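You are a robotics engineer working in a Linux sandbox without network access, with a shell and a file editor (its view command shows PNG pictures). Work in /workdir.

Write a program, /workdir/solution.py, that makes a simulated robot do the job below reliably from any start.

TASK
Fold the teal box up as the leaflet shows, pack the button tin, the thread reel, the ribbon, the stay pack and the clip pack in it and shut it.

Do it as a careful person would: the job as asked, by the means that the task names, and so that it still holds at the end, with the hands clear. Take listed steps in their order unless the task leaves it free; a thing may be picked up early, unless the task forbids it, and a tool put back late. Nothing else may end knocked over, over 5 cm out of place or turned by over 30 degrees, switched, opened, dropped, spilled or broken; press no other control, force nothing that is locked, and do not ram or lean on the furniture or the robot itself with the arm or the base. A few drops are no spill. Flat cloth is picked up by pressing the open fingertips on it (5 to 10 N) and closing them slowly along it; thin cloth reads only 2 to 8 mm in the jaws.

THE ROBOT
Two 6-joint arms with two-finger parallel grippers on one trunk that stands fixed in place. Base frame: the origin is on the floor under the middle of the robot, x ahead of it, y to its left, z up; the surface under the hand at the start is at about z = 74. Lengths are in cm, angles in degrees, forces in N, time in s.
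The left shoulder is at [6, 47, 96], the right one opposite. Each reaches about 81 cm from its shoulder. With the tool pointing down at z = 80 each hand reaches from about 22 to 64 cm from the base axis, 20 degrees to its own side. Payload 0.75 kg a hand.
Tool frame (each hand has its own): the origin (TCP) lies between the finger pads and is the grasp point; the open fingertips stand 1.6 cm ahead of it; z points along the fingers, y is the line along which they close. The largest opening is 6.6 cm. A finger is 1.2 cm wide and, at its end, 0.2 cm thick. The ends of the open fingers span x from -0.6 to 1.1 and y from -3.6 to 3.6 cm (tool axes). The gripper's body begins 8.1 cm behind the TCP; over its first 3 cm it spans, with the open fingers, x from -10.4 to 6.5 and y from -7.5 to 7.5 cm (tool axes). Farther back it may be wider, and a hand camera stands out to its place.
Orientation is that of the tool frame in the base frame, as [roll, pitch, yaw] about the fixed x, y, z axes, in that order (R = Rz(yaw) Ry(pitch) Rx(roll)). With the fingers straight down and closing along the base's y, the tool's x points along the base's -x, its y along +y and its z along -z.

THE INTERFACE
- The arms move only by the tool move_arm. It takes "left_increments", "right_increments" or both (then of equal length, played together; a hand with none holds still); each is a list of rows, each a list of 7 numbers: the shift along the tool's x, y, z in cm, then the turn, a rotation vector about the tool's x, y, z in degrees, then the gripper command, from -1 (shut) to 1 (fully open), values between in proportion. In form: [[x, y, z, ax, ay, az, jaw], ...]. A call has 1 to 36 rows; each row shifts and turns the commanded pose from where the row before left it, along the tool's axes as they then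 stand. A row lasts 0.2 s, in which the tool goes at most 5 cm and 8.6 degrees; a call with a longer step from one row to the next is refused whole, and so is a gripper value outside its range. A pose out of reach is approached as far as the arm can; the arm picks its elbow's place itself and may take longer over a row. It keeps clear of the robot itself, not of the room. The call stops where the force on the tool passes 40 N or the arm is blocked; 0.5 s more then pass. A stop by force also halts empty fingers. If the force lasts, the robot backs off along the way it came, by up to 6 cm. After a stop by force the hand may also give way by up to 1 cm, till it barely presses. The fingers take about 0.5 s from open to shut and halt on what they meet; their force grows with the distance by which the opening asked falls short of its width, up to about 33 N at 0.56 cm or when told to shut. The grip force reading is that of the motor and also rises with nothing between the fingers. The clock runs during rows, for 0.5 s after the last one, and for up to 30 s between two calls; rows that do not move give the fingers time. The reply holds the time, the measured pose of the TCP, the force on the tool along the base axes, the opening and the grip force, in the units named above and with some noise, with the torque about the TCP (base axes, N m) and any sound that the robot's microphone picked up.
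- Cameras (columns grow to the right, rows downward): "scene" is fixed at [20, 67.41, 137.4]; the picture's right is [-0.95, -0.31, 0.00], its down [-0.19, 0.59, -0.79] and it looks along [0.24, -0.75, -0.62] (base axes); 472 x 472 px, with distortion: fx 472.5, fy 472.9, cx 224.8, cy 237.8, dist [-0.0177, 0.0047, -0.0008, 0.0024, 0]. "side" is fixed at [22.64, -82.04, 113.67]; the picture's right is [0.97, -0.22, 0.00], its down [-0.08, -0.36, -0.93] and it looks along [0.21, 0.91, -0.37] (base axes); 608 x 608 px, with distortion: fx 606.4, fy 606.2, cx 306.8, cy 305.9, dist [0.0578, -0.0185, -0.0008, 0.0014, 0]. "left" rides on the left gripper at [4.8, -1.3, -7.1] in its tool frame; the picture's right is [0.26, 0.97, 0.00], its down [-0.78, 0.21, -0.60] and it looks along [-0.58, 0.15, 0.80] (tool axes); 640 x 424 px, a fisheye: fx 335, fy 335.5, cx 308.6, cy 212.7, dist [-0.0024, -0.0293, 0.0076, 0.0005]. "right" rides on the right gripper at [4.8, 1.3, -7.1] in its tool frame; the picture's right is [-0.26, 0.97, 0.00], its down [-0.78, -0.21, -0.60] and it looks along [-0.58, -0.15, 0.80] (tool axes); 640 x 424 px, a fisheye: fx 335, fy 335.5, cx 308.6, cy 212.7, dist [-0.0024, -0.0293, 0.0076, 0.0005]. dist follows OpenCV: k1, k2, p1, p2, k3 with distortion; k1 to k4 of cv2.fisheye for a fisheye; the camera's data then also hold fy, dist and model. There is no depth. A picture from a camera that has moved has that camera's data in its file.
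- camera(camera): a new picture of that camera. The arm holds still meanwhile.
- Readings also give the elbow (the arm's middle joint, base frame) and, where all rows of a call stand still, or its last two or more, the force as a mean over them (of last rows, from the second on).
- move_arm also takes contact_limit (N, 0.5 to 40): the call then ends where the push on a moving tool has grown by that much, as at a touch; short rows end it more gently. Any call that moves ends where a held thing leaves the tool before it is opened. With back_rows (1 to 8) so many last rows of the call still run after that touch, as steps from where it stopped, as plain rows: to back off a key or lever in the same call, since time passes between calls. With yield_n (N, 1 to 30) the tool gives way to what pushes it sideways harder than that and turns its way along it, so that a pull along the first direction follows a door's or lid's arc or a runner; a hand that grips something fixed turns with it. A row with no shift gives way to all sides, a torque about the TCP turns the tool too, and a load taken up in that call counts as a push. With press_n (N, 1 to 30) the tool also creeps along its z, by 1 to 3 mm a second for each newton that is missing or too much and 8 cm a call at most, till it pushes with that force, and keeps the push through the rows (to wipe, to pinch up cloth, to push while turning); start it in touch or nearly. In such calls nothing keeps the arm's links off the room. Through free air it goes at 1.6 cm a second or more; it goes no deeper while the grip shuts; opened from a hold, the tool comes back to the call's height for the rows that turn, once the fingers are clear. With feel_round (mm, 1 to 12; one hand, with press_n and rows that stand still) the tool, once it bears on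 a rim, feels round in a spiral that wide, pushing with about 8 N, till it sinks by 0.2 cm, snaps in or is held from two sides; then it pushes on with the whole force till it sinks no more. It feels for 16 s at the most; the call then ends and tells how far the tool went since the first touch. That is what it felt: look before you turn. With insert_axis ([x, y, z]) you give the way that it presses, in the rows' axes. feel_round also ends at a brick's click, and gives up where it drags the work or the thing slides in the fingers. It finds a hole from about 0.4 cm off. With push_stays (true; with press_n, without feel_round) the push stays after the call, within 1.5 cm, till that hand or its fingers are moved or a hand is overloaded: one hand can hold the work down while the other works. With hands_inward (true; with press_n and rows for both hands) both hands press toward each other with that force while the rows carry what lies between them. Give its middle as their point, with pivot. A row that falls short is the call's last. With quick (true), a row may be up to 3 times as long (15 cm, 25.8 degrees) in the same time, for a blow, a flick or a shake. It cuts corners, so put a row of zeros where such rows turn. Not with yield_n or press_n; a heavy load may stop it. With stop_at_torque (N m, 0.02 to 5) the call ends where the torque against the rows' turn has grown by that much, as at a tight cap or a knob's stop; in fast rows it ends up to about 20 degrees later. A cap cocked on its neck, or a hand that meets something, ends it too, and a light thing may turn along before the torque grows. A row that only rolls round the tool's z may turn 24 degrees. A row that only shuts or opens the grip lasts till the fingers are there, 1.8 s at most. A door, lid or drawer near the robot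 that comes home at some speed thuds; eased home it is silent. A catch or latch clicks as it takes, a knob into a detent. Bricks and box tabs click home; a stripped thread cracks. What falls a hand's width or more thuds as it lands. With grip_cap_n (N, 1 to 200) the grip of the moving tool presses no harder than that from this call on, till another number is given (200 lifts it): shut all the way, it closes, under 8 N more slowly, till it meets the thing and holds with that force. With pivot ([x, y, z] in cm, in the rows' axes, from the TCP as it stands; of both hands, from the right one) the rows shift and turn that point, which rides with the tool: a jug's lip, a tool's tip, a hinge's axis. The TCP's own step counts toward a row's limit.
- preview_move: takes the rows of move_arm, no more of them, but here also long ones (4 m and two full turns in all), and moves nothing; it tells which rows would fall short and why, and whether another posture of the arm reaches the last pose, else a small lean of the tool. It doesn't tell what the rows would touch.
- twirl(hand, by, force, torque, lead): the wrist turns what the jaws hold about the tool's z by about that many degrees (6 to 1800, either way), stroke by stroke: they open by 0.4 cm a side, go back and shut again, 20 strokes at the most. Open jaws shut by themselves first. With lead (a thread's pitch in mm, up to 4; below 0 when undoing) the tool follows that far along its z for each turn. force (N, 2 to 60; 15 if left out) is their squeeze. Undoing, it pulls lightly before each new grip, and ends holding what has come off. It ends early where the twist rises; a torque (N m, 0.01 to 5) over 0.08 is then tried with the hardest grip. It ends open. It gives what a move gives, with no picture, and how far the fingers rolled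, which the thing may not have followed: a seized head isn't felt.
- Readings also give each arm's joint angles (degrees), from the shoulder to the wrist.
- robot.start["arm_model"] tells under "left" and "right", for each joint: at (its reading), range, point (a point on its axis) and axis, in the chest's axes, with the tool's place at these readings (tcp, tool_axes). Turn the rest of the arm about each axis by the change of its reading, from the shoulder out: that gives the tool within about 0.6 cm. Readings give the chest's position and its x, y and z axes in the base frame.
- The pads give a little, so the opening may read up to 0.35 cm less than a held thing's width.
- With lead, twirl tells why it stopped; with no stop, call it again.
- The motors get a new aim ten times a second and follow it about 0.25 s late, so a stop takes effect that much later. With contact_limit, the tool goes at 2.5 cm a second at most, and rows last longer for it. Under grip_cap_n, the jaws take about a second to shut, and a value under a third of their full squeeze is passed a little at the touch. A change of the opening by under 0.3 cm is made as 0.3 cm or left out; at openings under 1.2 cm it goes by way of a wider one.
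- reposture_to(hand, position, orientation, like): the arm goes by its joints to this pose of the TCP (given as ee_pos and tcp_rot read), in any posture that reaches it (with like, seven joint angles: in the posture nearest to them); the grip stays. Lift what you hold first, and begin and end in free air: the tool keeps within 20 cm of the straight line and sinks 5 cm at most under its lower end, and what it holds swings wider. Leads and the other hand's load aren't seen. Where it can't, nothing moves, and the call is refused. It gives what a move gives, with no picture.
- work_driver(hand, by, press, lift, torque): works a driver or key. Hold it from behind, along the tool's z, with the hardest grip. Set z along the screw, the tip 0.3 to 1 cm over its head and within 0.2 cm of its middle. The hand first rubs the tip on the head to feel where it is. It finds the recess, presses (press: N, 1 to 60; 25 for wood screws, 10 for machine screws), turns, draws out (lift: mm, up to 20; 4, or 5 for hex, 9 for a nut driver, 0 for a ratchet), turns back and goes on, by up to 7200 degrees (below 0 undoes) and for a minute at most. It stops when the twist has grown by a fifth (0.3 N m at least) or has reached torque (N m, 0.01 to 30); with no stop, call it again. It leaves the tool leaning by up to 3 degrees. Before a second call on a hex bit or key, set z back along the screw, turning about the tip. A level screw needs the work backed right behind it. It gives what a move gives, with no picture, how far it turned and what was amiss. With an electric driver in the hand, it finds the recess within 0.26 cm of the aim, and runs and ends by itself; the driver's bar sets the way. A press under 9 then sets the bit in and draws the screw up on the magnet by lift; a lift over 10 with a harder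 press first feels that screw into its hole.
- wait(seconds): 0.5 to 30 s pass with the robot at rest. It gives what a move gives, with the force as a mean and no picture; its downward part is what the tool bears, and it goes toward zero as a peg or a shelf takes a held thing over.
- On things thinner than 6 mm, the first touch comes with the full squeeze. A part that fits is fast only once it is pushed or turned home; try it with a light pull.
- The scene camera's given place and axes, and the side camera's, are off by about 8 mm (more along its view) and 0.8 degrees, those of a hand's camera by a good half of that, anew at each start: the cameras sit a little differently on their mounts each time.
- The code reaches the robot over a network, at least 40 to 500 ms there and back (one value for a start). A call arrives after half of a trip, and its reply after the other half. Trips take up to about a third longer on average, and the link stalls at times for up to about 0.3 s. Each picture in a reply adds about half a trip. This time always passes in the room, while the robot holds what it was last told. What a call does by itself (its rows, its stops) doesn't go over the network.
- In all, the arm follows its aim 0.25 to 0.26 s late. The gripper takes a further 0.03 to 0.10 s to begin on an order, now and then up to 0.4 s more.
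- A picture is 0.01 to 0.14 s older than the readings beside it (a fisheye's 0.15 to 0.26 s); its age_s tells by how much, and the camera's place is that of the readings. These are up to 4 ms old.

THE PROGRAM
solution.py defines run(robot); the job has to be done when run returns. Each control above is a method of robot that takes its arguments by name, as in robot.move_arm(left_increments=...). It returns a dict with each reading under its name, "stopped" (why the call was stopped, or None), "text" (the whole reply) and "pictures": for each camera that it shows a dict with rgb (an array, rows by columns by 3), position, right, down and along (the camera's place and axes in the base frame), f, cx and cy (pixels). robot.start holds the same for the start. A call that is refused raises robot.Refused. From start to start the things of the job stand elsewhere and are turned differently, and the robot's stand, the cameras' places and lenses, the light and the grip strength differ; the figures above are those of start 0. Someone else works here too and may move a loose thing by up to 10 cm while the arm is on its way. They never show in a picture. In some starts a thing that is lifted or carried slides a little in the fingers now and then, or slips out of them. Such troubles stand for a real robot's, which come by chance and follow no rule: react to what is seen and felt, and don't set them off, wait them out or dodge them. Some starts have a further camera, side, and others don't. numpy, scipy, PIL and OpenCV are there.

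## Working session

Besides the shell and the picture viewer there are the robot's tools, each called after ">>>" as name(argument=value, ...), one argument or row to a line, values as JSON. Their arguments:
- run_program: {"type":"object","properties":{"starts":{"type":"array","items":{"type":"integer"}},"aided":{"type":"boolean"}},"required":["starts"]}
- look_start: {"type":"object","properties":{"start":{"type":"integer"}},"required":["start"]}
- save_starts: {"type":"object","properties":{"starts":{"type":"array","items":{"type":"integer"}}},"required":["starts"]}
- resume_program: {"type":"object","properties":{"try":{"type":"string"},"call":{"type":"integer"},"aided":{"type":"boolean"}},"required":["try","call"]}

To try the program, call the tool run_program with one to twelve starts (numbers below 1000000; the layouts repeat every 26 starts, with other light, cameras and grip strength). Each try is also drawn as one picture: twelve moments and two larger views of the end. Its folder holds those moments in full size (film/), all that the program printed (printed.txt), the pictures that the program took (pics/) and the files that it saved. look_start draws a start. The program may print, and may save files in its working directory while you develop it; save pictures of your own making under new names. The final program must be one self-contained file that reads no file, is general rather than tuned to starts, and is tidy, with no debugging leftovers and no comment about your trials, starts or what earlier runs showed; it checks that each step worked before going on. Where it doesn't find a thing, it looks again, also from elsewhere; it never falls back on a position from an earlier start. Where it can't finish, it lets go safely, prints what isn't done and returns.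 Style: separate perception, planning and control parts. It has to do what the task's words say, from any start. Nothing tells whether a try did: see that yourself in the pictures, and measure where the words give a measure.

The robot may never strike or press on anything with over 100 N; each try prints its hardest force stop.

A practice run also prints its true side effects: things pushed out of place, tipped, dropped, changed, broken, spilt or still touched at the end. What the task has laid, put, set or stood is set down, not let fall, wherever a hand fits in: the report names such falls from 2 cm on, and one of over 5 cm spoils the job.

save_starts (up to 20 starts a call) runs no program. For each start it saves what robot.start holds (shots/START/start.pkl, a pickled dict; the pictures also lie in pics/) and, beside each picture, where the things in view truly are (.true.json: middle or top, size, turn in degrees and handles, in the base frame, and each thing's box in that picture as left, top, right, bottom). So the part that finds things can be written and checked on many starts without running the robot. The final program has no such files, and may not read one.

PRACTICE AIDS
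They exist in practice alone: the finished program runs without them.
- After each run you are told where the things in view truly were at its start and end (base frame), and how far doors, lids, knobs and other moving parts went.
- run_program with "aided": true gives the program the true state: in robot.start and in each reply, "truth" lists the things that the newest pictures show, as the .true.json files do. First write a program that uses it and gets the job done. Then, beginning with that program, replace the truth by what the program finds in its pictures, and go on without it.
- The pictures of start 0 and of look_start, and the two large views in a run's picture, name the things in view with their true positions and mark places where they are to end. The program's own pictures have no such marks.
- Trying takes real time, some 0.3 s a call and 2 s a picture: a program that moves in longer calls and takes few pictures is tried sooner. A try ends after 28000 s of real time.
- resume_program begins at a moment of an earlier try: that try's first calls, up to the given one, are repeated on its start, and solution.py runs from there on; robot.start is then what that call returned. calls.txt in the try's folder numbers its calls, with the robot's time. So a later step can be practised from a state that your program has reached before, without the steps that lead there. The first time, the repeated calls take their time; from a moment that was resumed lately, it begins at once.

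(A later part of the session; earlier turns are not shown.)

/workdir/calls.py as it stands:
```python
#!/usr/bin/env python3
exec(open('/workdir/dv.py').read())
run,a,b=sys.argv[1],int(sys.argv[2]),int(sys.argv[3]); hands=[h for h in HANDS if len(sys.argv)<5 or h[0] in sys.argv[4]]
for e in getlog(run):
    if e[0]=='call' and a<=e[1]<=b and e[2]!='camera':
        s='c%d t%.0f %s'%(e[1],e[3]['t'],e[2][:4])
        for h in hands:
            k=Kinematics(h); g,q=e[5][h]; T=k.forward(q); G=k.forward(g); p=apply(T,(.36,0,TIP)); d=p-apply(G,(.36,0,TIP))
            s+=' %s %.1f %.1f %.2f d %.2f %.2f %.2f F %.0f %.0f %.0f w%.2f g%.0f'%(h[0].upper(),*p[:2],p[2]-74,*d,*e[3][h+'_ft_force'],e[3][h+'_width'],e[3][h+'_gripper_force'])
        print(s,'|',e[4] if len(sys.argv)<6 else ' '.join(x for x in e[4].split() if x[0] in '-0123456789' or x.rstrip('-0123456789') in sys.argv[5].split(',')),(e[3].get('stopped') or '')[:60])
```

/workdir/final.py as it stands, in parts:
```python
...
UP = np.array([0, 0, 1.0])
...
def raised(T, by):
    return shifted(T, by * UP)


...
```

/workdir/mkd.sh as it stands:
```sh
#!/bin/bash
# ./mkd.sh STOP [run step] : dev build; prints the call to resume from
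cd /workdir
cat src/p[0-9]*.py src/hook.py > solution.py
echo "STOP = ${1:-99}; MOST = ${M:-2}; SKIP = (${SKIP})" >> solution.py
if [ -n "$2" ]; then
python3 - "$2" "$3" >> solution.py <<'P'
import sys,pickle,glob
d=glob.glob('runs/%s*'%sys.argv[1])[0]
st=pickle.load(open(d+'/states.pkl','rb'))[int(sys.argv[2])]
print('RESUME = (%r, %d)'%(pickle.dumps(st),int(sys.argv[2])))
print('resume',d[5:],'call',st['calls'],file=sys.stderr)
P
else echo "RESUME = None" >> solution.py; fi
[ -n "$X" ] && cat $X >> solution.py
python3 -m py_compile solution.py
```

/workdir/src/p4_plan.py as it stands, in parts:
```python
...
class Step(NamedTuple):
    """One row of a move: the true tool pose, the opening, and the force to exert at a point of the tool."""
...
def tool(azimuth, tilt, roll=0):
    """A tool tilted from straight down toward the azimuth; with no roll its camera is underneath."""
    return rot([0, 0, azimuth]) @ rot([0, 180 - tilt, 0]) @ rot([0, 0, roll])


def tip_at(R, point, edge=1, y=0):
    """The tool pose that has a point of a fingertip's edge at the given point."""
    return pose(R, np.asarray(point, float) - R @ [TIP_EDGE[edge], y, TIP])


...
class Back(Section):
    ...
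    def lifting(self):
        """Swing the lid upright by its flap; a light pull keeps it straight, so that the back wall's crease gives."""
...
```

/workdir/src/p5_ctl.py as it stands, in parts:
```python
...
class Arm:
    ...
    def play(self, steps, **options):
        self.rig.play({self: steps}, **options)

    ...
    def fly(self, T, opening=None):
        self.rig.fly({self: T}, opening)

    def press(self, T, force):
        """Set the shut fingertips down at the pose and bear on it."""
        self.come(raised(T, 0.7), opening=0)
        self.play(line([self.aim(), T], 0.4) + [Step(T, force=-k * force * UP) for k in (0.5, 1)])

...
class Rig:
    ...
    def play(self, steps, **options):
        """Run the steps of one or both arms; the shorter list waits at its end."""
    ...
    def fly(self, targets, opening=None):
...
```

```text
truly, at the start (base frame, cm): teal box middle [43.5, 2.6, 74.1], turned 23.0 degrees; button tin middle [36.4, -27.7, 75.9], turned -106.0 degrees; teal box inside top [43.4, 2.8, 74.3], turned 23.0 degrees; thread reel middle [34.1, -36.0, 76.3], turned -106.0 degrees; ribbon middle [44.6, -30.0, 75.7], turned -106.0 degrees; stay pack middle [42.5, -38.1, 75.8], turned -16.0 degrees; clip pack middle [52.2, -34.4, 75.9], turned -106.0 degrees; teal box left side middle [32.5, -2.0, 74.1], turned to 0.0 degrees (shut 90.0, open 0.0); teal box left back ear middle [28.7, 7.1, 74.1], turned to 0.0 degrees (shut 90.0, open 0.0); teal box left front ear middle [36.5, -11.4, 74.1], turned to -0.0 degrees (shut 90.0, open 0.0); trim board middle [43.4, -34.0, 74.4], turned -106.0 degrees; teal box back wall middle [39.6, 11.8, 74.1], turned to -0.0 degrees (shut 90.0, open 0.0); teal box left lid wing middle [25.8, 16.4,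 74.1], turned to 0.0 degrees (shut 90.0, open 0.0); teal box front wall middle [47.4, -6.5, 74.1], turned to -0.0 degrees (shut 90.0, open 0.0); teal box wall top middle [48.4, -8.9, 74.1], turned to -0.0 degrees (shut 90.0, open 0.0); teal box inner wall middle [49.4, -11.2, 74.1], turned to 0.0 degrees (shut 90.0, open 0.0)
truly, at the end (base frame, cm): teal box middle [41.0, 2.1, 74.1], turned -2.0 degrees; button tin middle [37.3, 5.5, 75.4], turned -102.0 degrees; teal box inside top [41.0, 2.2, 74.3], turned -2.0 degrees; thread reel middle [45.5, -0.1, 75.8], turned -87.0 degrees; ribbon middle [44.3, 5.4, 75.2], turned -106.0 degrees; stay pack middle [40.6, 0.2, 75.3], turned 88.0 degrees; clip pack middle [36.0, 0.2, 75.4], turned -92.0 degrees; teal box left front ear middle [33.8, -5.0, 76.5], turned to 89.6 degrees (shut 90.0, open 0.0); teal box wall top middle [40.7, -5.3, 78.7], turned to 82.0 degrees (shut 90.0, open 0.0); teal box front wall middle [40.6, -5.6, 76.4], turned to 89.4 degrees (shut 90.0, open 0.0); teal box lid flap middle [40.7, -4.5, 77.3], turned to 88.1 degrees (shut 90.0, open 0.0); teal box inner wall middle [40.7, -4.9, 76.5], turned to 97.0 degrees (shut 90.0, open 0.0); teal box left back ear middle [34.1, 9.7, 76.4], turned to 89.3 degrees (shut 90.0, open 0.0); trim board middle [43.4, -34.0, 74.4], turned -106.0 degrees; teal box left lid wing middle [31.7, 2.8, 77.2], turned to 87.4 degrees (shut 90.0, open 0.0); teal box left side middle [31.3, 2.4, 76.4], turned to 88.9 degrees (shut 90.0, open 0.0)
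truly, parts that move: teal box left side turns from 90 (shut) to 0 (open) degrees: 0 at the start, 0 to 150.5 on the way, 88.9 at the end; teal box left back ear turns from 90 (shut) to 0 (open) degrees: 0 at the start, -42.1 to 149.9 on the way, 89.3 at the end; teal box left front ear turns from 90 (shut) to 0 (open) degrees: -0 at the start, -42.1 to 149.7 on the way, 89.6 at the end; teal box back wall turns from 90 (shut) to 0 (open) degrees: -0 at the start, -3.8 to 90.6 on the way, 87 at the end; teal box left lid wing turns from 90 (shut) to 0 (open) degrees: 0 at the start, 0 to 147.1 on the way, 87.4 at the end; teal box front wall turns from 90 (shut) to 0 (open) degrees: -0 at the start, -1.2 to 89.9 on the way, 89.4 at the end; teal box wall top turns from 90 (shut) to 0 (open) degrees: -0 at the start, -0.1 to 97.6 on the way, 82 at the end; teal box inner wall turns from 90 (shut) to 0 (open) degrees: 0 at the start, 0 to 110.2 on the way, 97 at the end

start 1311: the program ran to its end; ended at 981 s after 478 calls; force stops 0; side effects: none; picture: runs/075_start1311/film.png
truly, at the start (base frame, cm): teal box middle [41.5, 1.0, 74.1], turned -25.0 degrees; button tin middle [35.1, -28.1, 75.9], turned -89.0 degrees; teal box inside top [41.6, 1.2, 74.3], turned -25.0 degrees; thread reel middle [35.3, -36.7, 76.3], turned -89.0 degrees; ribbon middle [43.6, -27.9, 75.7], turned -89.0 degrees; stay pack middle [44.0, -36.3, 75.8], turned 1.0 degrees; clip pack middle [52.2, -30.0, 75.9], turned -89.0 degrees; teal box left front ear middle [26.4, -3.2, 74.1], turned to -0.0 degrees (shut 90.0, open 0.0); teal box left side middle [30.7, 6.0, 74.1], turned to 0.0 degrees (shut 90.0, open 0.0); teal box front wall middle [37.3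, -8.0, 74.1], turned to -0.0 degrees (shut 90.0, open 0.0); teal box wall top middle [36.3, -10.4, 74.1], turned to -0.0 degrees (shut 90.0, open 0.0); teal box inner wall middle [35.2, -12.7, 74.1], turned to 0.0 degrees (shut 90.0, open 0.0); trim board middle [43.7, -32.1, 74.4], turned -89.0 degrees; teal box left back ear middle [34.9, 15.0, 74.1], turned to 0.0 degrees (shut 90.0, open 0.0); teal box back wall middle [45.7, 10.0, 74.1], turned to -0.0 degrees (shut 90.0, open 0.0); teal box right front ear middle [48.0, -13.2, 74.1], turned to -0.0 degrees (shut 90.0, open 0.0)
truly, at the end (base frame, cm): teal box middle [39.7, 1.7, 74.1], turned -2.0 degrees; button tin middle [36.2, 5.0, 75.4], turned -83.0 degrees; teal box inside top [39.7, 1.9, 74.3], turned -2.0 degrees; thread reel middle [44.5, -0.6, 75.8], turned -70.0 degrees; ribbon middle [43.0, 5.0, 75.2], turned -91.0 degrees; stay pack middle [39.6, -0.5, 75.3], turned 88.0 degrees; clip pack middle [34.6, 0.0, 75.4], turned -92.0 degrees; teal box wall top middle [39.4, -5.6, 78.7], turned to 82.3 degrees (shut 90.0, open 0.0); teal box left front ear middle [32.6, -5.3, 76.5], turned to 89.6 degrees (shut 90.0, open 0.0); teal box front wall middle [39.4, -5.9, 76.4], turned to 89.4 degrees (shut 90.0, open 0.0); teal box lid flap middle [39.4, -4.8, 77.0], turned to 87.3 degrees (shut 90.0, open 0.0); teal box inner wall middle [39.4, -5.2, 76.5], turned to 96.7 degrees (shut 90.0, open 0.0); trim board middle [43.7, -32.1, 74.4], turned -89.0 degrees; teal box left back ear middle [32.8, 9.4, 76.4], turned to 89.4 degrees (shut 90.0, open 0.0); teal box right front ear middle [46.2, -5.9, 76.4], turned to 89.6 degrees (shut 90.0, open 0.0); teal box left lid wing middle [30.5, 2.5, 77.0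], turned to 90.9 degrees (shut 90.0, open 0.0)
truly, parts that move: teal box left front ear turns from 90 (shut) to 0 (open) degrees: -0 at the start, -31.9 to 141.9 on the way, 89.6 at the end; teal box left side turns from 90 (shut) to 0 (open) degrees: 0 at the start, 0 to 149.5 on the way, 88.8 at the end; teal box front wall turns from 90 (shut) to 0 (open) degrees: -0 at the start, -0.9 to 89.9 on the way, 89.4 at the end; teal box wall top turns from 90 (shut) to 0 (open) degrees: -0 at the start, -0.2 to 97.2 on the way, 82.3 at the end; teal box inner wall turns from 90 (shut) to 0 (open) degrees: 0 at the start, 0 to 110.1 on the way, 96.7 at the end; teal box left back ear turns from 90 (shut) to 0 (open) degrees: 0 at the start, -32.4 to 142.5 on the way, 89.4 at the end; teal box back wall turns from 90 (shut) to 0 (open) degrees: -0 at the start, -3.3 to 90.6 on the way, 87.1 at the end; teal box right front ear turns from 90 (shut) to 0 (open) degrees: -0 at the start, -29.2 to 141.6 on the way, 89.6 at the end
Setback: the stay pack isn't between the fingers

start 1453: the program ran to its end; ended at 1025 s after 490 calls; force stops 0; side effects: none; picture: runs/075_start1453/film.png
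truly, at the start (base frame, cm): teal box middle [40.5, 4.7, 74.1], turned 3.0 degrees; button tin middle [37.5, -27.4, 75.9], turned -103.0 degrees; teal box inside top [40.5, 4.9, 74.3], turned 3.0 degrees; thread reel middle [35.6, -35.8, 76.3], turned -103.0 degrees; ribbon middle [45.8, -29.3, 75.7], turned -103.0 degrees; stay pack middle [44.1, -37.6, 75.8], turned -13.0 degrees; clip pack middle [53.6, -33.4, 75.9], turned -103.0 degrees; teal box left side middle [28.6, 4.2, 74.1], turned to 0.0 degrees (shut 90.0, open 0.0); teal box front wall middle [41.0, -5.2, 74.1], turned to -0.0 degrees (shut 90.0, open 0.0); teal box left front ear middle [29.1, -6.0, 74.1], turned to -0.0 degrees (shut 90.0, open 0.0); teal box wall top middle [41.1, -7.8, 74.1], turned to -0.0 degrees (shut 90.0, open 0.0); trim board middle [44.9, -33.4, 74.4], turned -103.0 degrees; teal box back wall middle [40.0, 14.7, 74.1], turned to -0.0 degrees (shut 90.0, open 0.0); teal box inner wall middle [41.2, -10.3, 74.1], turned to 0.0 degrees (shut 90.0, open 0.0); teal box left back ear middle [28.2, 14.0, 74.1], turned to 0.0 degrees (shut 90.0, open 0.0); teal box right side middle [52.4, 5.3, 74.1], turned to 0.0 degrees (shut 90.0, open 0.0)
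truly, at the end (base frame, cm): teal box middle [40.5, 2.7, 74.1], turned -1.0 degrees; button tin middle [36.8, 5.8, 75.4], turned -98.0 degrees; teal box inside top [40.5, 2.8, 74.3], turned -1.0 degrees; thread reel middle [45.1, 0.6, 75.8], turned -66.0 degrees; ribbon middle [43.9, 6.1, 75.2], turned -103.0 degrees; stay pack middle [40.4, 0.6, 75.3], turned 90.0 degrees; clip pack middle [35.7, 0.9, 75.4], turned -91.0 degrees; teal box left front ear middle [33.6, -4.6, 76.4], turned to 89.6 degrees (shut 90.0, open 0.0); teal box wall top middle [40.4, -4.7, 78.7], turned to 82.4 degrees (shut 90.0, open 0.0); teal box front wall middle [40.4, -5.0, 76.4], turned to 89.4 degrees (shut 90.0, open 0.0); teal box lid flap middle [40.4, -3.9, 76.9], turned to 87.0 degrees (shut 90.0, open 0.0); teal box inner wall middle [40.4, -4.3, 76.5], turned to 96.6 degrees (shut 90.0, open 0.0); teal box left back ear middle [33.5, 10.1, 76.4], turned to 89.4 degrees (shut 90.0, open 0.0); trim board middle [44.9, -33.4, 74.4], turned -103.0 degrees; teal box right front ear middle [47.2, -4.8, 76.4], turned to 89.6 degrees (shut 90.0, open 0.0); teal box left lid wing middle [31.4, 3.2, 77.0], turned to 90.5 degrees (shut 90.0, open 0.0)
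truly, parts that move: teal box left side turns from 90 (shut) to 0 (open) degrees: 0 at the start, 0 to 149 on the way, 88.8 at the end; teal box front wall turns from 90 (shut) to 0 (open) degrees: -0 at the start, -1.1 to 90 on the way, 89.4 at the end; teal box left front ear turns from 90 (shut) to 0 (open) degrees: -0 at the start, -29.3 to 142.5 on the way, 89.6 at the end; teal box wall top turns from 90 (shut) to 0 (open) degrees: -0 at the start, -0.1 to 96.4 on the way, 82.4 at the end; teal box back wall turns from 90 (shut) to 0 (open) degrees: -0 at the start, -4.4 to 90.6 on the way, 87.2 at the end; teal box inner wall turns from 90 (shut) to 0 (open) degrees: 0 at the start, 0 to 110.6 on the way, 96.6 at the end; teal box left back ear turns from 90 (shut) to 0 (open) degrees: 0 at the start, -29.7 to 142.3 on the way, 89.4 at the end; teal box right side turns from 90 (shut) to 0 (open) degrees: 0 at the start, 0 to 148.4 on the way, 89.6 at the end
Setback: the thread reel isn't between the fingers
```

```bash
cd /workdir; cp -r src src_bak_075; cp solution.py solution_075.py; python3 - <<'P'
import cv2,numpy as np,glob
ims=[]
for n in (228,230,312,417,522,654,786,917,1048,1179,1311,1453):
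    im=cv2.imread('runs/075_start%d/film.png'%n)[600:860,650:1180].copy()
    im=cv2.resize(im,None,fx=0.9,fy=0.9); cv2.putText(im,str(n),(5,225),0,0.7,(255,255,255),2); ims.append(im)
cv2.imwrite('v/ends.png',np.vstack([np.hstack(ims[i:i+3]) for i in range(0,12,3)]))
P
```

```text
(no output)
```

View /workdir/v/ends.png

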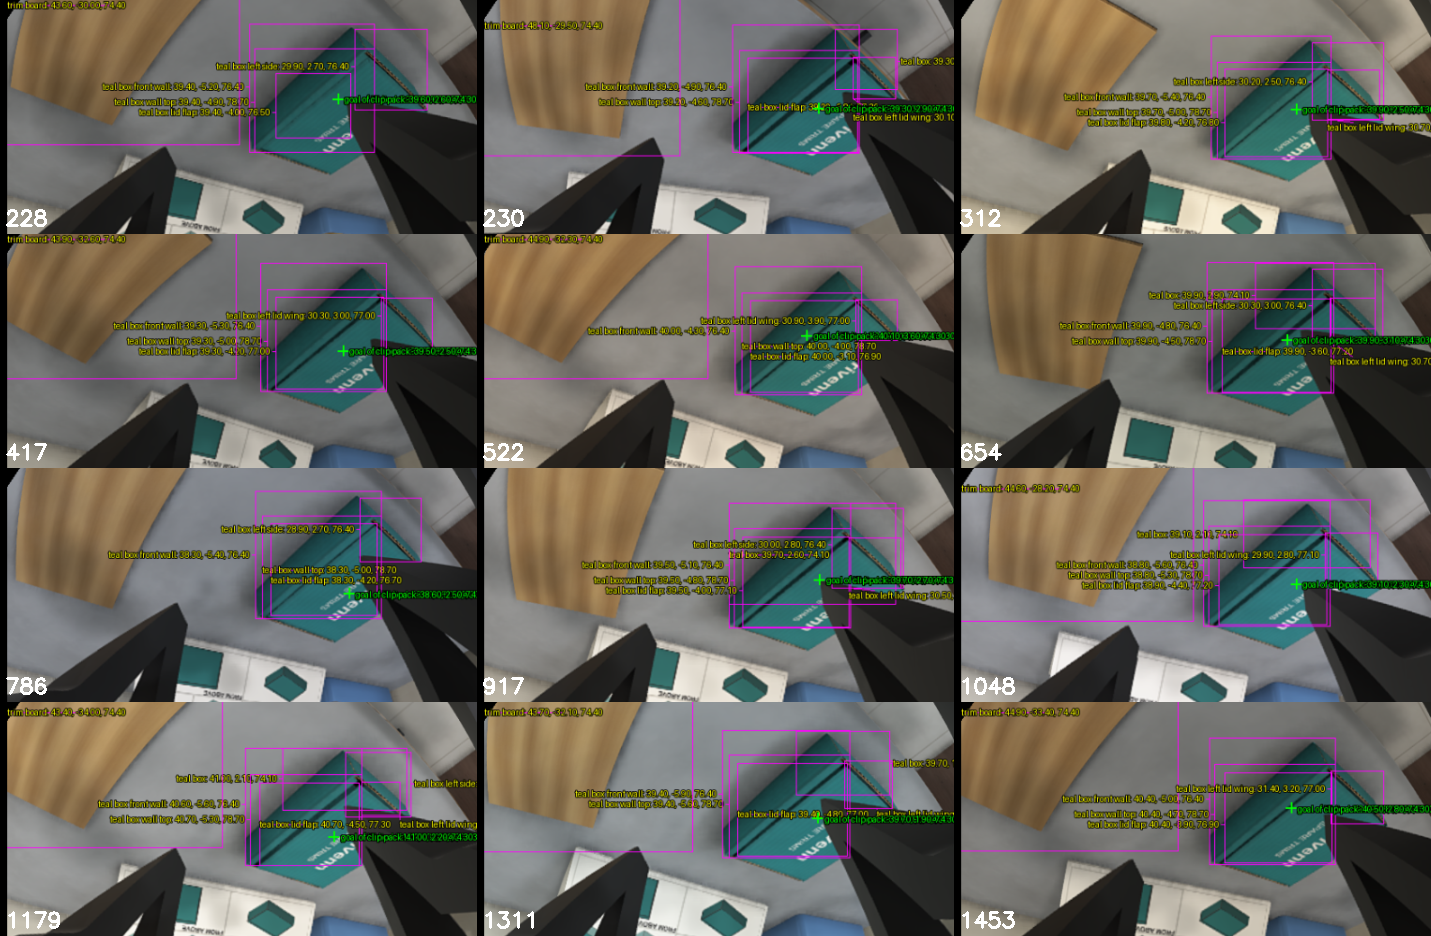

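```bash
cd /workdir; M=8 ./mkd.sh 9; grep -n -B1 -A3 heard runs/069_start121/dev.txt runs/069_start119/dev.txt | cut -c1-110
```

```text
runs/069_start121/dev.txt-47-  c210 t452 #291 159/0 @37.4 2.9 -14 err -0.30 0.12 0.02 1.1   
runs/069_start121/dev.txt:48:    216 heard: click, click
runs/069_start121/dev.txt-49-  c222 t484 #305 104/1 @37.4 3.0 -14 err -0.28 0.21 -0.10 0.9   
runs/069_start121/dev.txt-50-== 9 fold in the lid's flap c222 t484
runs/069_start121/dev.txt-51-  c226 t490 #311 104/1 @37.4 3.0 -14 err -0.26 0.21 -0.08 0.8   
--
runs/069_start119/dev.txt-63-  c285 t594 #396 167/6 @37.7 4.5 -19 err -0.32 0.28 0.01 -0.5   
runs/069_start119/dev.txt:64:    291 heard: click, click
runs/069_start119/dev.txt-65-  c297 t626 #410 114/2 @37.9 4.5 -19 err -0.13 0.34 -0.06 -0.3   
runs/069_start119/dev.txt-66-== 9 fold in the lid's flap c297 t626
runs/069_start119/dev.txt-67-  c301 t632 #416 115/0 @37.8 4.6 -19 err -0.23 0.36 -0.03 -0.4   
```

>>> run_program(
  starts=[654],
  aided=true,
)

```text
start 654: the program ran to its end; ended at 510 s after 239 calls; force stops 1, the hardest at 40 N; side effects: trim box lid is still touched; picture: runs/076_start654/film.png
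truly, at the start (base frame, cm): teal box middle [42.2, 3.8, 74.1], turned 17.0 degrees; button tin middle [41.8, -24.3, 75.9], turned -82.0 degrees; teal box inside top [42.1, 3.9, 74.3], turned 17.0 degrees; thread reel middle [42.9, -32.8, 76.3], turned -82.0 degrees; ribbon middle [50.2, -23.2, 75.7], turned -82.0 degrees; stay pack middle [51.5, -31.5, 75.8], turned 8.0 degrees; clip pack middle [58.9, -24.2, 75.9], turned -82.0 degrees; teal box left side middle [30.8, 0.2, 74.1], turned to 0.0 degrees (shut 90.0, open 0.0); teal box left back ear middle [27.9, 9.6, 74.1], turned to 0.0 degrees (shut 90.0, open 0.0); teal box back wall middle [39.2, 13.2, 74.1], turned to -0.0 degrees (shut 90.0, open 0.0); trim board middle [50.7, -27.3, 74.4], turned -82.0 degrees; teal box left front ear middle [33.9, -9.5, 74.1], turned to -0.0 degrees (shut 90.0, open 0.0); teal box front wall middle [45.2, -5.7, 74.1], turned to -0.0 degrees (shut 90.0, open 0.0); teal box wall top middle [45.9, -8.2, 74.1], turned to -0.0 degrees (shut 90.0, open 0.0); teal box left lid wing middle [25.9, 19.2, 74.1], turned to 0.0 degrees (shut 90.0, open 0.0); teal box inner wall middle [46.7, -10.6, 74.1], turned to 0.0 degrees (shut 90.0, open 0.0)
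truly, at the end (base frame, cm): teal box middle [38.9, 4.0, 74.2], turned -14.0 degrees; button tin middle [41.8, -24.3, 75.9], turned -82.0 degrees; teal box inside top [38.9, 4.1, 74.3], turned -14.0 degrees; thread reel middle [42.9, -32.8, 76.3], turned -82.0 degrees; ribbon middle [50.2, -23.2, 75.7], turned -82.0 degrees; stay pack middle [51.5, -31.5, 75.8], turned 8.0 degrees; clip pack middle [58.9, -24.2, 75.9], turned -82.0 degrees; teal box lid middle [43.7, 22.7, 74.1], turned to 0.2 degrees (shut 90.0, open 0.0); teal box back wall middle [41.3, 13.6, 74.2], turned to -0.3 degrees (shut 90.0, open 0.0); teal box left back ear middle [33.8, 13.1, 76.5], turned to 84.5 degrees (shut 90.0, open 0.0); teal box right back ear middle [47.7, 9.5, 76.5], turned to 84.5 degrees (shut 90.0, open 0.0); teal box left lid wing middle [33.2, 25.7, 74.2], turned to 0.1 degrees (shut 90.0, open 0.0); teal box right lid wing middle [54.3, 20.3, 74.2], turned to 0.1 degrees (shut 90.0, open 0.0); teal box wall top middle [37.1, -3.1, 78.7], turned to 80.7 degrees (shut 90.0, open 0.0); teal box lid flap middle [45.9, 31.4, 74.2], turned to 0.1 degrees (shut 90.0, open 0.0); teal box front wall middle [37.0, -3.5, 76.4], turned to 89.4 degrees (shut 90.0, open 0.0)
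truly, parts that move: teal box left side turns from 90 (shut) to 0 (open) degrees: 0 at the start, 0 to 149.4 on the way, 85.9 at the end; teal box left back ear turns from 90 (shut) to 0 (open) degrees: 0 at the start, -31.1 to 142.1 on the way, 84.5 at the end; teal box back wall turns from 90 (shut) to 0 (open) degrees: -0 at the start, -3.4 to 0.6 on the way, -0.3 at the end; teal box left front ear turns from 90 (shut) to 0 (open) degrees: -0 at the start, -30.6 to 142.3 on the way, 89.6 at the end; teal box front wall turns from 90 (shut) to 0 (open) degrees: -0 at the start, -2.3 to 89.9 on the way, 89.4 at the end; teal box wall top turns from 90 (shut) to 0 (open) degrees: -0 at the start, -0.1 to 92.8 on the way, 80.7 at the end; teal box left lid wing turns from 90 (shut) to 0 (open) degrees: 0 at the start, 0 to 0.1 on the way, 0.1 at the end; teal box inner wall turns from 90 (shut) to 0 (open) degrees: 0 at the start, 0 to 110.2 on the way, 98.3 at the end
c75 s2 Setback: stopped in row 11 (left hand): the force on the tool passed its limit at 40 N (the readings are from after the stop); the commanded pose is n
c104 s2 Setback: the box has left its place
c239 s8 == end t510 38.9 4.0 -14.0 FW89 WT81 BW-0 L0 FL0 LBE84 LW0 RBE84 RW0
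c239 s8 real 684 s
```

```bash
cd /workdir; cp solution_075.py solution.py; grep heard runs/076_start654/dev.txt; ./calls.py 076_start654 229 238 r FW,WT,IW | cut -c1-140; echo; ./calls.py 069_start121 213 221 r FW,WT,IW | cut -c1-140
```

```text
    236 heard: click, click
c229 t481 move R 34.6 -13.2 4.45 d 0.16 -0.02 0.04 F -5 -5 4 w6.59 g0 | 38.9 4.0 -14.0 FW44 WT1 IW15 
c230 t489 move R 37.0 -2.4 1.40 d -0.23 -0.10 -0.05 F -3 -5 8 w3.31 g1 | 38.9 4.0 -14.0 FW88 WT89 IW57 
c231 t490 move R 37.0 -2.3 0.80 d -0.27 -0.02 -0.05 F -2 -2 7 w3.39 g2 | 38.9 4.0 -14.0 FW88 WT93 IW53 
c232 t493 move R 36.8 -3.4 0.69 d -0.20 0.05 -0.21 F 10 16 -7 w0.90 g24 | 38.9 4.0 -14.0 FW90 WT70 IW110 
c233 t499 move R 36.8 -3.6 8.06 d -0.15 -0.11 -0.03 F 10 15 -4 w2.15 g0 | 38.9 4.0 -14.0 FW90 WT76 IW103 
c234 t502 move R 36.9 -3.3 8.02 d -0.12 0.00 0.03 F 8 10 -4 w0.00 g21 | 38.9 4.0 -14.0 FW90 WT76 IW103 
c235 t503 move R 37.0 -3.2 5.72 d -0.03 0.06 0.03 F 2 2 4 w0.00 g20 | 38.9 4.0 -14.0 FW90 WT76 IW103 
c236 t505 move R 36.9 -3.5 4.81 d -0.12 -0.15 -0.18 F 0 2 10 w0.00 g20 | 38.9 4.0 -14.0 FW89 WT81 IW98 
c237 t507 move R 36.9 -3.6 10.75 d -0.01 -0.10 -0.06 F -0 0 -6 w0.00 g20 | 38.9 4.0 -14.0 FW89 WT81 IW98 
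c238 t510 move R 35.3 -9.9 14.48 d -0.04 -0.05 -0.05 F 9 11 -1 w6.59 g0 | 38.9 4.0 -14.0 FW89 WT81 

c213 t463 move R 35.7 -3.1 1.20 d -0.21 -0.05 -0.17 F -6 -7 6 w3.31 g1 | 37.7 2.8 -15.0 FW88 WT98 IW50 
c214 t464 move R 35.7 -2.9 0.67 d -0.19 0.10 -0.10 F 1 3 6 w3.39 g3 | 37.7 2.8 -15.0 FW88 WT97 IW49 
c215 t468 move R 35.5 -4.0 0.52 d -0.17 0.16 -0.30 F 9 13 -8 w0.90 g23 | 37.7 2.8 -15.0 FW90 WT71 IW110 
c216 t473 move R 35.6 -4.1 7.90 d -0.06 0.10 -0.12 F 9 11 -4 w2.18 g0 | 37.7 2.8 -15.0 FW89 WT80 IW99 
c217 t476 move R 35.7 -3.9 7.86 d -0.01 0.12 -0.06 F 7 10 -4 w0.00 g22 | 37.7 2.8 -15.0 FW89 WT80 IW99 
c218 t478 move R 35.6 -3.9 5.57 d -0.08 0.07 -0.05 F -1 1 4 w0.00 g21 | 37.7 2.8 -15.0 FW89 WT80 IW99 
c219 t479 move R 35.6 -3.9 4.92 d -0.09 0.08 0.00 F 4 6 14 w0.00 g22 | 37.7 2.8 -15.0 FW90 WT80 IW99 
c220 t481 move R 35.6 -3.9 10.93 d 0.02 -0.00 0.01 F 1 1 -7 w0.00 g22 | 37.7 2.8 -15.0 FW89 WT80 IW99 
c221 t484 move R 34.0 -10.6 14.44 d -0.06 0.00 -0.00 F 6 11 -2 w6.59 g0 | 37.7 2.8 -15.0 FW89 WT80 
```

```bash
cd /workdir; cat > exp/seat.py <<'E'
def EXTRA(job):
    arm = job.right
    for y in (-7.15, -6.9):
        top = job.box.T @ tip_at(tool(90, 10), (0, y, 4.9))
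        arm.fly(raised(top, 3), 0)
        arm.press(top, 12)
        for force in (17, 22, 26):
            arm.play([Step(top, force=-force * UP)] * 2)
        arm.play(arm.lifting(6))
E
M=8 X=exp/seat.py ./mkd.sh 9 076_start654 8
```

```text
resume 076_start654 call 222
```

>>> resume_program(
  try="076_start654",
  call=222,
  aided=true,
)

```text
start 654: the program ran to its end; ended at 529 s after 31 calls; force stops 1, the hardest at 40 N; side effects: trim box lid is still touched; picture: runs/077_start654/film.png
truly, at the start (base frame, cm): teal box middle [42.2, 3.8, 74.1], turned 17.0 degrees; button tin middle [41.8, -24.3, 75.9], turned -82.0 degrees; teal box inside top [42.1, 3.9, 74.3], turned 17.0 degrees; thread reel middle [42.9, -32.8, 76.3], turned -82.0 degrees; ribbon middle [50.2, -23.2, 75.7], turned -82.0 degrees; stay pack middle [51.5, -31.5, 75.8], turned 8.0 degrees; clip pack middle [58.9, -24.2, 75.9], turned -82.0 degrees; teal box left side middle [30.8, 0.2, 74.1], turned to 0.0 degrees (shut 90.0, open 0.0); teal box left back ear middle [27.9, 9.6, 74.1], turned to 0.0 degrees (shut 90.0, open 0.0); teal box back wall middle [39.2, 13.2, 74.1], turned to -0.0 degrees (shut 90.0, open 0.0); trim board middle [50.7, -27.3, 74.4], turned -82.0 degrees; teal box left front ear middle [33.9, -9.5, 74.1], turned to -0.0 degrees (shut 90.0, open 0.0); teal box front wall middle [45.2, -5.7, 74.1], turned to -0.0 degrees (shut 90.0, open 0.0); teal box wall top middle [45.9, -8.2, 74.1], turned to -0.0 degrees (shut 90.0, open 0.0); teal box left lid wing middle [25.9, 19.2, 74.1], turned to 0.0 degrees (shut 90.0, open 0.0); teal box inner wall middle [46.7, -10.6, 74.1], turned to 0.0 degrees (shut 90.0, open 0.0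)
truly, at the end (base frame, cm): teal box middle [38.9, 4.0, 74.2], turned -14.0 degrees; button tin middle [41.8, -24.3, 75.9], turned -82.0 degrees; teal box inside top [38.9, 4.2, 74.3], turned -14.0 degrees; thread reel middle [42.9, -32.8, 76.3], turned -82.0 degrees; ribbon middle [50.2, -23.2, 75.7], turned -82.0 degrees; stay pack middle [51.5, -31.5, 75.8], turned 8.0 degrees; clip pack middle [58.9, -24.2, 75.9], turned -82.0 degrees; teal box lid middle [43.7, 22.7, 74.1], turned to 0.2 degrees (shut 90.0, open 0.0); teal box back wall middle [41.3, 13.6, 74.2], turned to -0.3 degrees (shut 90.0, open 0.0); teal box wall top middle [37.1, -3.1, 78.7], turned to 83.2 degrees (shut 90.0, open 0.0); teal box inner wall middle [37.2, -2.8, 76.5], turned to 95.8 degrees (shut 90.0, open 0.0); teal box front wall middle [37.0, -3.4, 76.4], turned to 89.4 degrees (shut 90.0, open 0.0); teal box left back ear middle [33.8, 13.1, 76.5], turned to 84.5 degrees (shut 90.0, open 0.0); teal box right back ear middle [47.7, 9.6, 76.5], turned to 84.5 degrees (shut 90.0, open 0.0); teal box left lid wing middle [33.2, 25.7, 74.2], turned to 0.1 degrees (shut 90.0, open 0.0); teal box left front ear middle [30.5, -1.4, 76.5], turned to 89.6 degrees (shut 90.0, open 0.0)
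truly, parts that move: teal box left side turns from 90 (shut) to 0 (open) degrees: 0 at the start, 0 to 149.4 on the way, 85.9 at the end; teal box left back ear turns from 90 (shut) to 0 (open) degrees: 0 at the start, -31.1 to 142.1 on the way, 84.5 at the end; teal box back wall turns from 90 (shut) to 0 (open) degrees: -0 at the start, -3.1 to 0.6 on the way, -0.3 at the end; teal box left front ear turns from 90 (shut) to 0 (open) degrees: -0 at the start, -30.6 to 142.3 on the way, 89.6 at the end; teal box front wall turns from 90 (shut) to 0 (open) degrees: -0 at the start, -2.3 to 89.9 on the way, 89.4 at the end; teal box wall top turns from 90 (shut) to 0 (open) degrees: -0 at the start, -0.1 to 96.5 on the way, 83.2 at the end; teal box left lid wing turns from 90 (shut) to 0 (open) degrees: 0 at the start, 0 to 0.1 on the way, 0.1 at the end; teal box inner wall turns from 90 (shut) to 0 (open) degrees: 0 at the start, 0 to 109.9 on the way, 95.8 at the end
c239 s8 == end t508 38.9 4.0 -14.0 FW90 WT79 BW-0 L0 FL0 LBE84 LW0 RBE84 RW0
c253 s8 real 630 s
```

```bash
cd /workdir; cp solution_075.py solution.py; grep heard runs/077_start654/dev.txt; ./calls.py 077_start654 232 270 r FW,WT,IW | cut -c1-140
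```

```text
    233 heard: click, click
c232 t492 move R 36.7 -3.4 0.69 d -0.22 0.06 -0.20 F 10 14 -6 w0.90 g23 | 38.9 4.0 -14.0 FW90 WT70 IW110 
c233 t497 move R 36.9 -3.6 8.00 d -0.05 -0.11 -0.08 F 10 14 -4 w2.22 g0 | 38.9 4.0 -14.0 FW90 WT79 IW100 
c234 t501 move R 37.0 -3.3 7.90 d -0.02 0.01 -0.09 F 9 13 -4 w0.00 g20 | 38.9 4.0 -14.0 FW90 WT79 IW100 
c235 t502 move R 37.0 -3.3 5.68 d -0.02 0.04 -0.01 F 1 2 4 w0.00 g20 | 38.9 4.0 -14.0 FW90 WT79 IW100 
c236 t503 move R 36.9 -3.4 4.81 d -0.11 -0.13 -0.18 F 3 4 10 w0.00 g19 | 38.9 4.0 -14.0 FW90 WT79 IW100 
c237 t505 move R 37.0 -3.4 10.84 d 0.10 -0.02 0.03 F 1 2 -7 w0.00 g19 | 38.9 4.0 -14.0 FW90 WT79 IW100 
c238 t508 move R 35.4 -10.0 14.35 d 0.12 -0.15 -0.16 F 9 10 -2 w6.59 g0 | 38.9 4.0 -14.0 FW90 WT79 
c240 t512 move R 37.4 -2.9 8.18 d 0.32 0.33 0.22 F -8 -11 0 w0.00 g20 | 38.9 4.0 -14.0 FW90 WT79 IW100 
c241 t513 move R 37.2 -3.2 5.79 d 0.10 0.05 0.12 F 2 2 4 w0.00 g19 | 38.9 4.0 -14.0 FW90 WT79 IW100 
c242 t515 move R 37.0 -3.4 4.83 d -0.04 -0.13 -0.14 F -0 1 9 w0.00 g19 | 38.9 4.0 -14.0 FW90 WT79 IW100 
c243 t516 move R 37.0 -3.4 4.82 d -0.03 -0.13 -0.15 F 7 9 16 w0.00 g20 | 38.9 4.0 -14.0 FW90 WT80 IW99 
c244 t517 move R 37.0 -3.4 4.80 d -0.05 -0.15 -0.17 F 1 2 18 w0.00 g20 | 38.9 4.0 -14.0 FW89 WT80 IW98 
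c245 t518 move R 37.0 -3.4 4.80 d -0.05 -0.14 -0.17 F 4 4 24 w0.00 g20 | 38.9 4.0 -14.0 FW89 WT81 IW98 
c246 t520 move R 36.9 -3.6 10.59 d -0.12 -0.26 -0.22 F 1 1 -6 w0.00 g20 | 38.9 4.0 -14.0 FW89 WT81 IW98 
c247 t521 move R 37.0 -3.0 8.07 d -0.12 -0.02 0.10 F 2 2 4 w0.00 g20 | 38.9 4.0 -14.0 FW89 WT81 IW98 
c248 t522 move R 37.0 -3.0 5.69 d -0.13 0.03 0.02 F 1 3 4 w0.00 g20 | 38.9 4.0 -14.0 FW89 WT81 IW98 
c249 t524 move R 37.0 -2.9 4.90 d -0.09 0.08 -0.07 F 5 7 12 w0.00 g19 | 38.9 4.0 -14.0 FW89 WT81 IW98 
c250 t525 move R 37.0 -2.9 4.89 d -0.09 0.07 -0.08 F 4 7 14 w0.00 g20 | 38.9 4.0 -14.0 FW89 WT81 IW98 
c251 t526 move R 37.0 -2.9 4.87 d -0.09 0.07 -0.09 F 8 11 20 w0.00 g20 | 38.9 4.0 -14.0 FW89 WT82 IW97 
c252 t527 move R 37.0 -2.9 4.86 d -0.10 0.08 -0.11 F 9 14 25 w0.00 g20 | 38.9 4.0 -14.0 FW89 WT83 IW96 
c253 t529 move R 36.9 -3.2 10.65 d -0.13 -0.25 -0.21 F 1 0 -6 w0.00 g20 | 38.9 4.0 -14.0 FW89 WT83 IW96 
```

```bash
cd /workdir && md5sum solution.py solution_075.py final.py && cat src/p[0-9]*.py | md5sum && wc -l src/p[0-9]*.py && grep -n "def roll_front" -A70 src/p6_job.py
```

```text
29258345af7245f318dfa8afb2593044  solution.py
29258345af7245f318dfa8afb2593044  solution_075.py
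29258345af7245f318dfa8afb2593044  final.py
29258345af7245f318dfa8afb2593044  -
  104 src/p0_head.py
  173 src/p1_model.py
  309 src/p2_see.py
   66 src/p3_items.py
  391 src/p4_plan.py
  199 src/p5_ctl.py
  458 src/p6_job.py
 1700 total
268:    def roll_front(self):
269-        arm = self.right
270-        if self.box.angles["front wall"] < 25:
271-            self.raise_front()
272-        self.hold(self.left, (0, 15, 2 * CARD), -70, 30, 20)
273-        front = self.see_front(self.doubts)
274-        self.doubts, steps = [any_front(92, 180)], front.rolling()
275-        arm.fly(shifted(steps[0].T, front.vector(-2, 5)))
276-        arm.come(steps[0].T)
277-        arm.play(steps + front.sinking(), grip_cap_n=200)
278-        if apply(inv(self.box.T) @ arm.pose(), (0, 0, TIP))[2] > 2.2:
279-            raise Setback("the inner wall doesn't go over")
280-        for widest in (1.1, 1.2, 1.4):
281-            arm.play(front.clamping())
282-            if 0.5 < arm.width() < widest:
283-                break
284-        else:
285-            raise Setback("the inner wall doesn't lie against the front wall")
286-        arm.play(front.seating())
287-        top = self.box.T @ tip_at(tool(90, 10), (0, -7.15, 4.9))
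288-        arm.fly(raised(top, 3), 0)
289-        arm.press(top, 12)
290-        for force in (17, 22):
291-            if self.rig.clicks < 2:
292-                arm.play([Step(top, force=-force * UP)] * 2)
293-        arm.play(arm.lifting(6))
294-        if not self.rig.clicks:
295-            raise Setback("the tabs didn't click")
296-        self.doubts = []
297-        self.box.angles.update({"front wall": 89.5, "wall top": 83, "inner wall": 96.5})
298-        for side in SIDES:
299-            self.box.angles.update({side + " side": 88.5, side + " front ear": 89.5})
300-        self.see_front()
301-
302-    def raise_back(self, spot=(0, -1.5)):
303-        """The left hand lifts the lid and the back wall while the right one holds a free spot of the floor down."""
304-        arm = self.left
305-        self.stand_by(arm)
306-        self.see_front()
307-        self.hold(self.right, (*spot, 2 * CARD), 90, 25, 18)
308-        self.doubts = [any_lid((0, 72), (0, 35))]
309-        for _ in range(4):
310-            self.look_from(arm, lambda box: Back(box).lookout(), self.doubts)
311-            back = Back(self.box)
312-            if back.is_raised():
313-                return self.let_go()
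314-            self.box.angles.update({"back wall": 27, "lid": 3})
315-            arm.fly(back.on_flap(0, 7), 3.5)
316-            arm.come(back.on_flap(0))
317-            arm.play([Step(arm.aim(), 0)] * 3, grip_cap_n=200)
318-            arm.play(back.lifting())
319-        raise Setback("the back wall doesn't stay up")
320-
321-    # Packing
322-
323-    def spot(self, point, azimuth, distance):
324-        """The trims that show round a point of the table; glare and what the fingers hide change with the azimuth."""
325-        middle = (*point, TABLE + 0.4)
326-        for tilt in range(2, 30, 6):
327-            T = pose(tool(azimuth, tilt), middle) @ pose(None, (3, 0, -distance))
328-            if self.right.kin.ease([T]) > 10:
329-                self.right.fly(T, OPEN)
330-                found = find_trims(self.right.view(), self.shapes, middle, 0.9 * distance)
331-                self.trims.update(found)
332-                return found
333-        return {}
334-
335-    def seek(self, name):
336-        """The pose of a trim, looked for where it was seen last, then all over the table."""
337-        near = [(self.trims[name][:2, 3], azimuth, 15) for azimuth in (75, 15, 120) if name in self.trims]
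338-        for lookout in near + [((x, y), azimuth, 21) for x, y, azimuth in SWEEP]:
```

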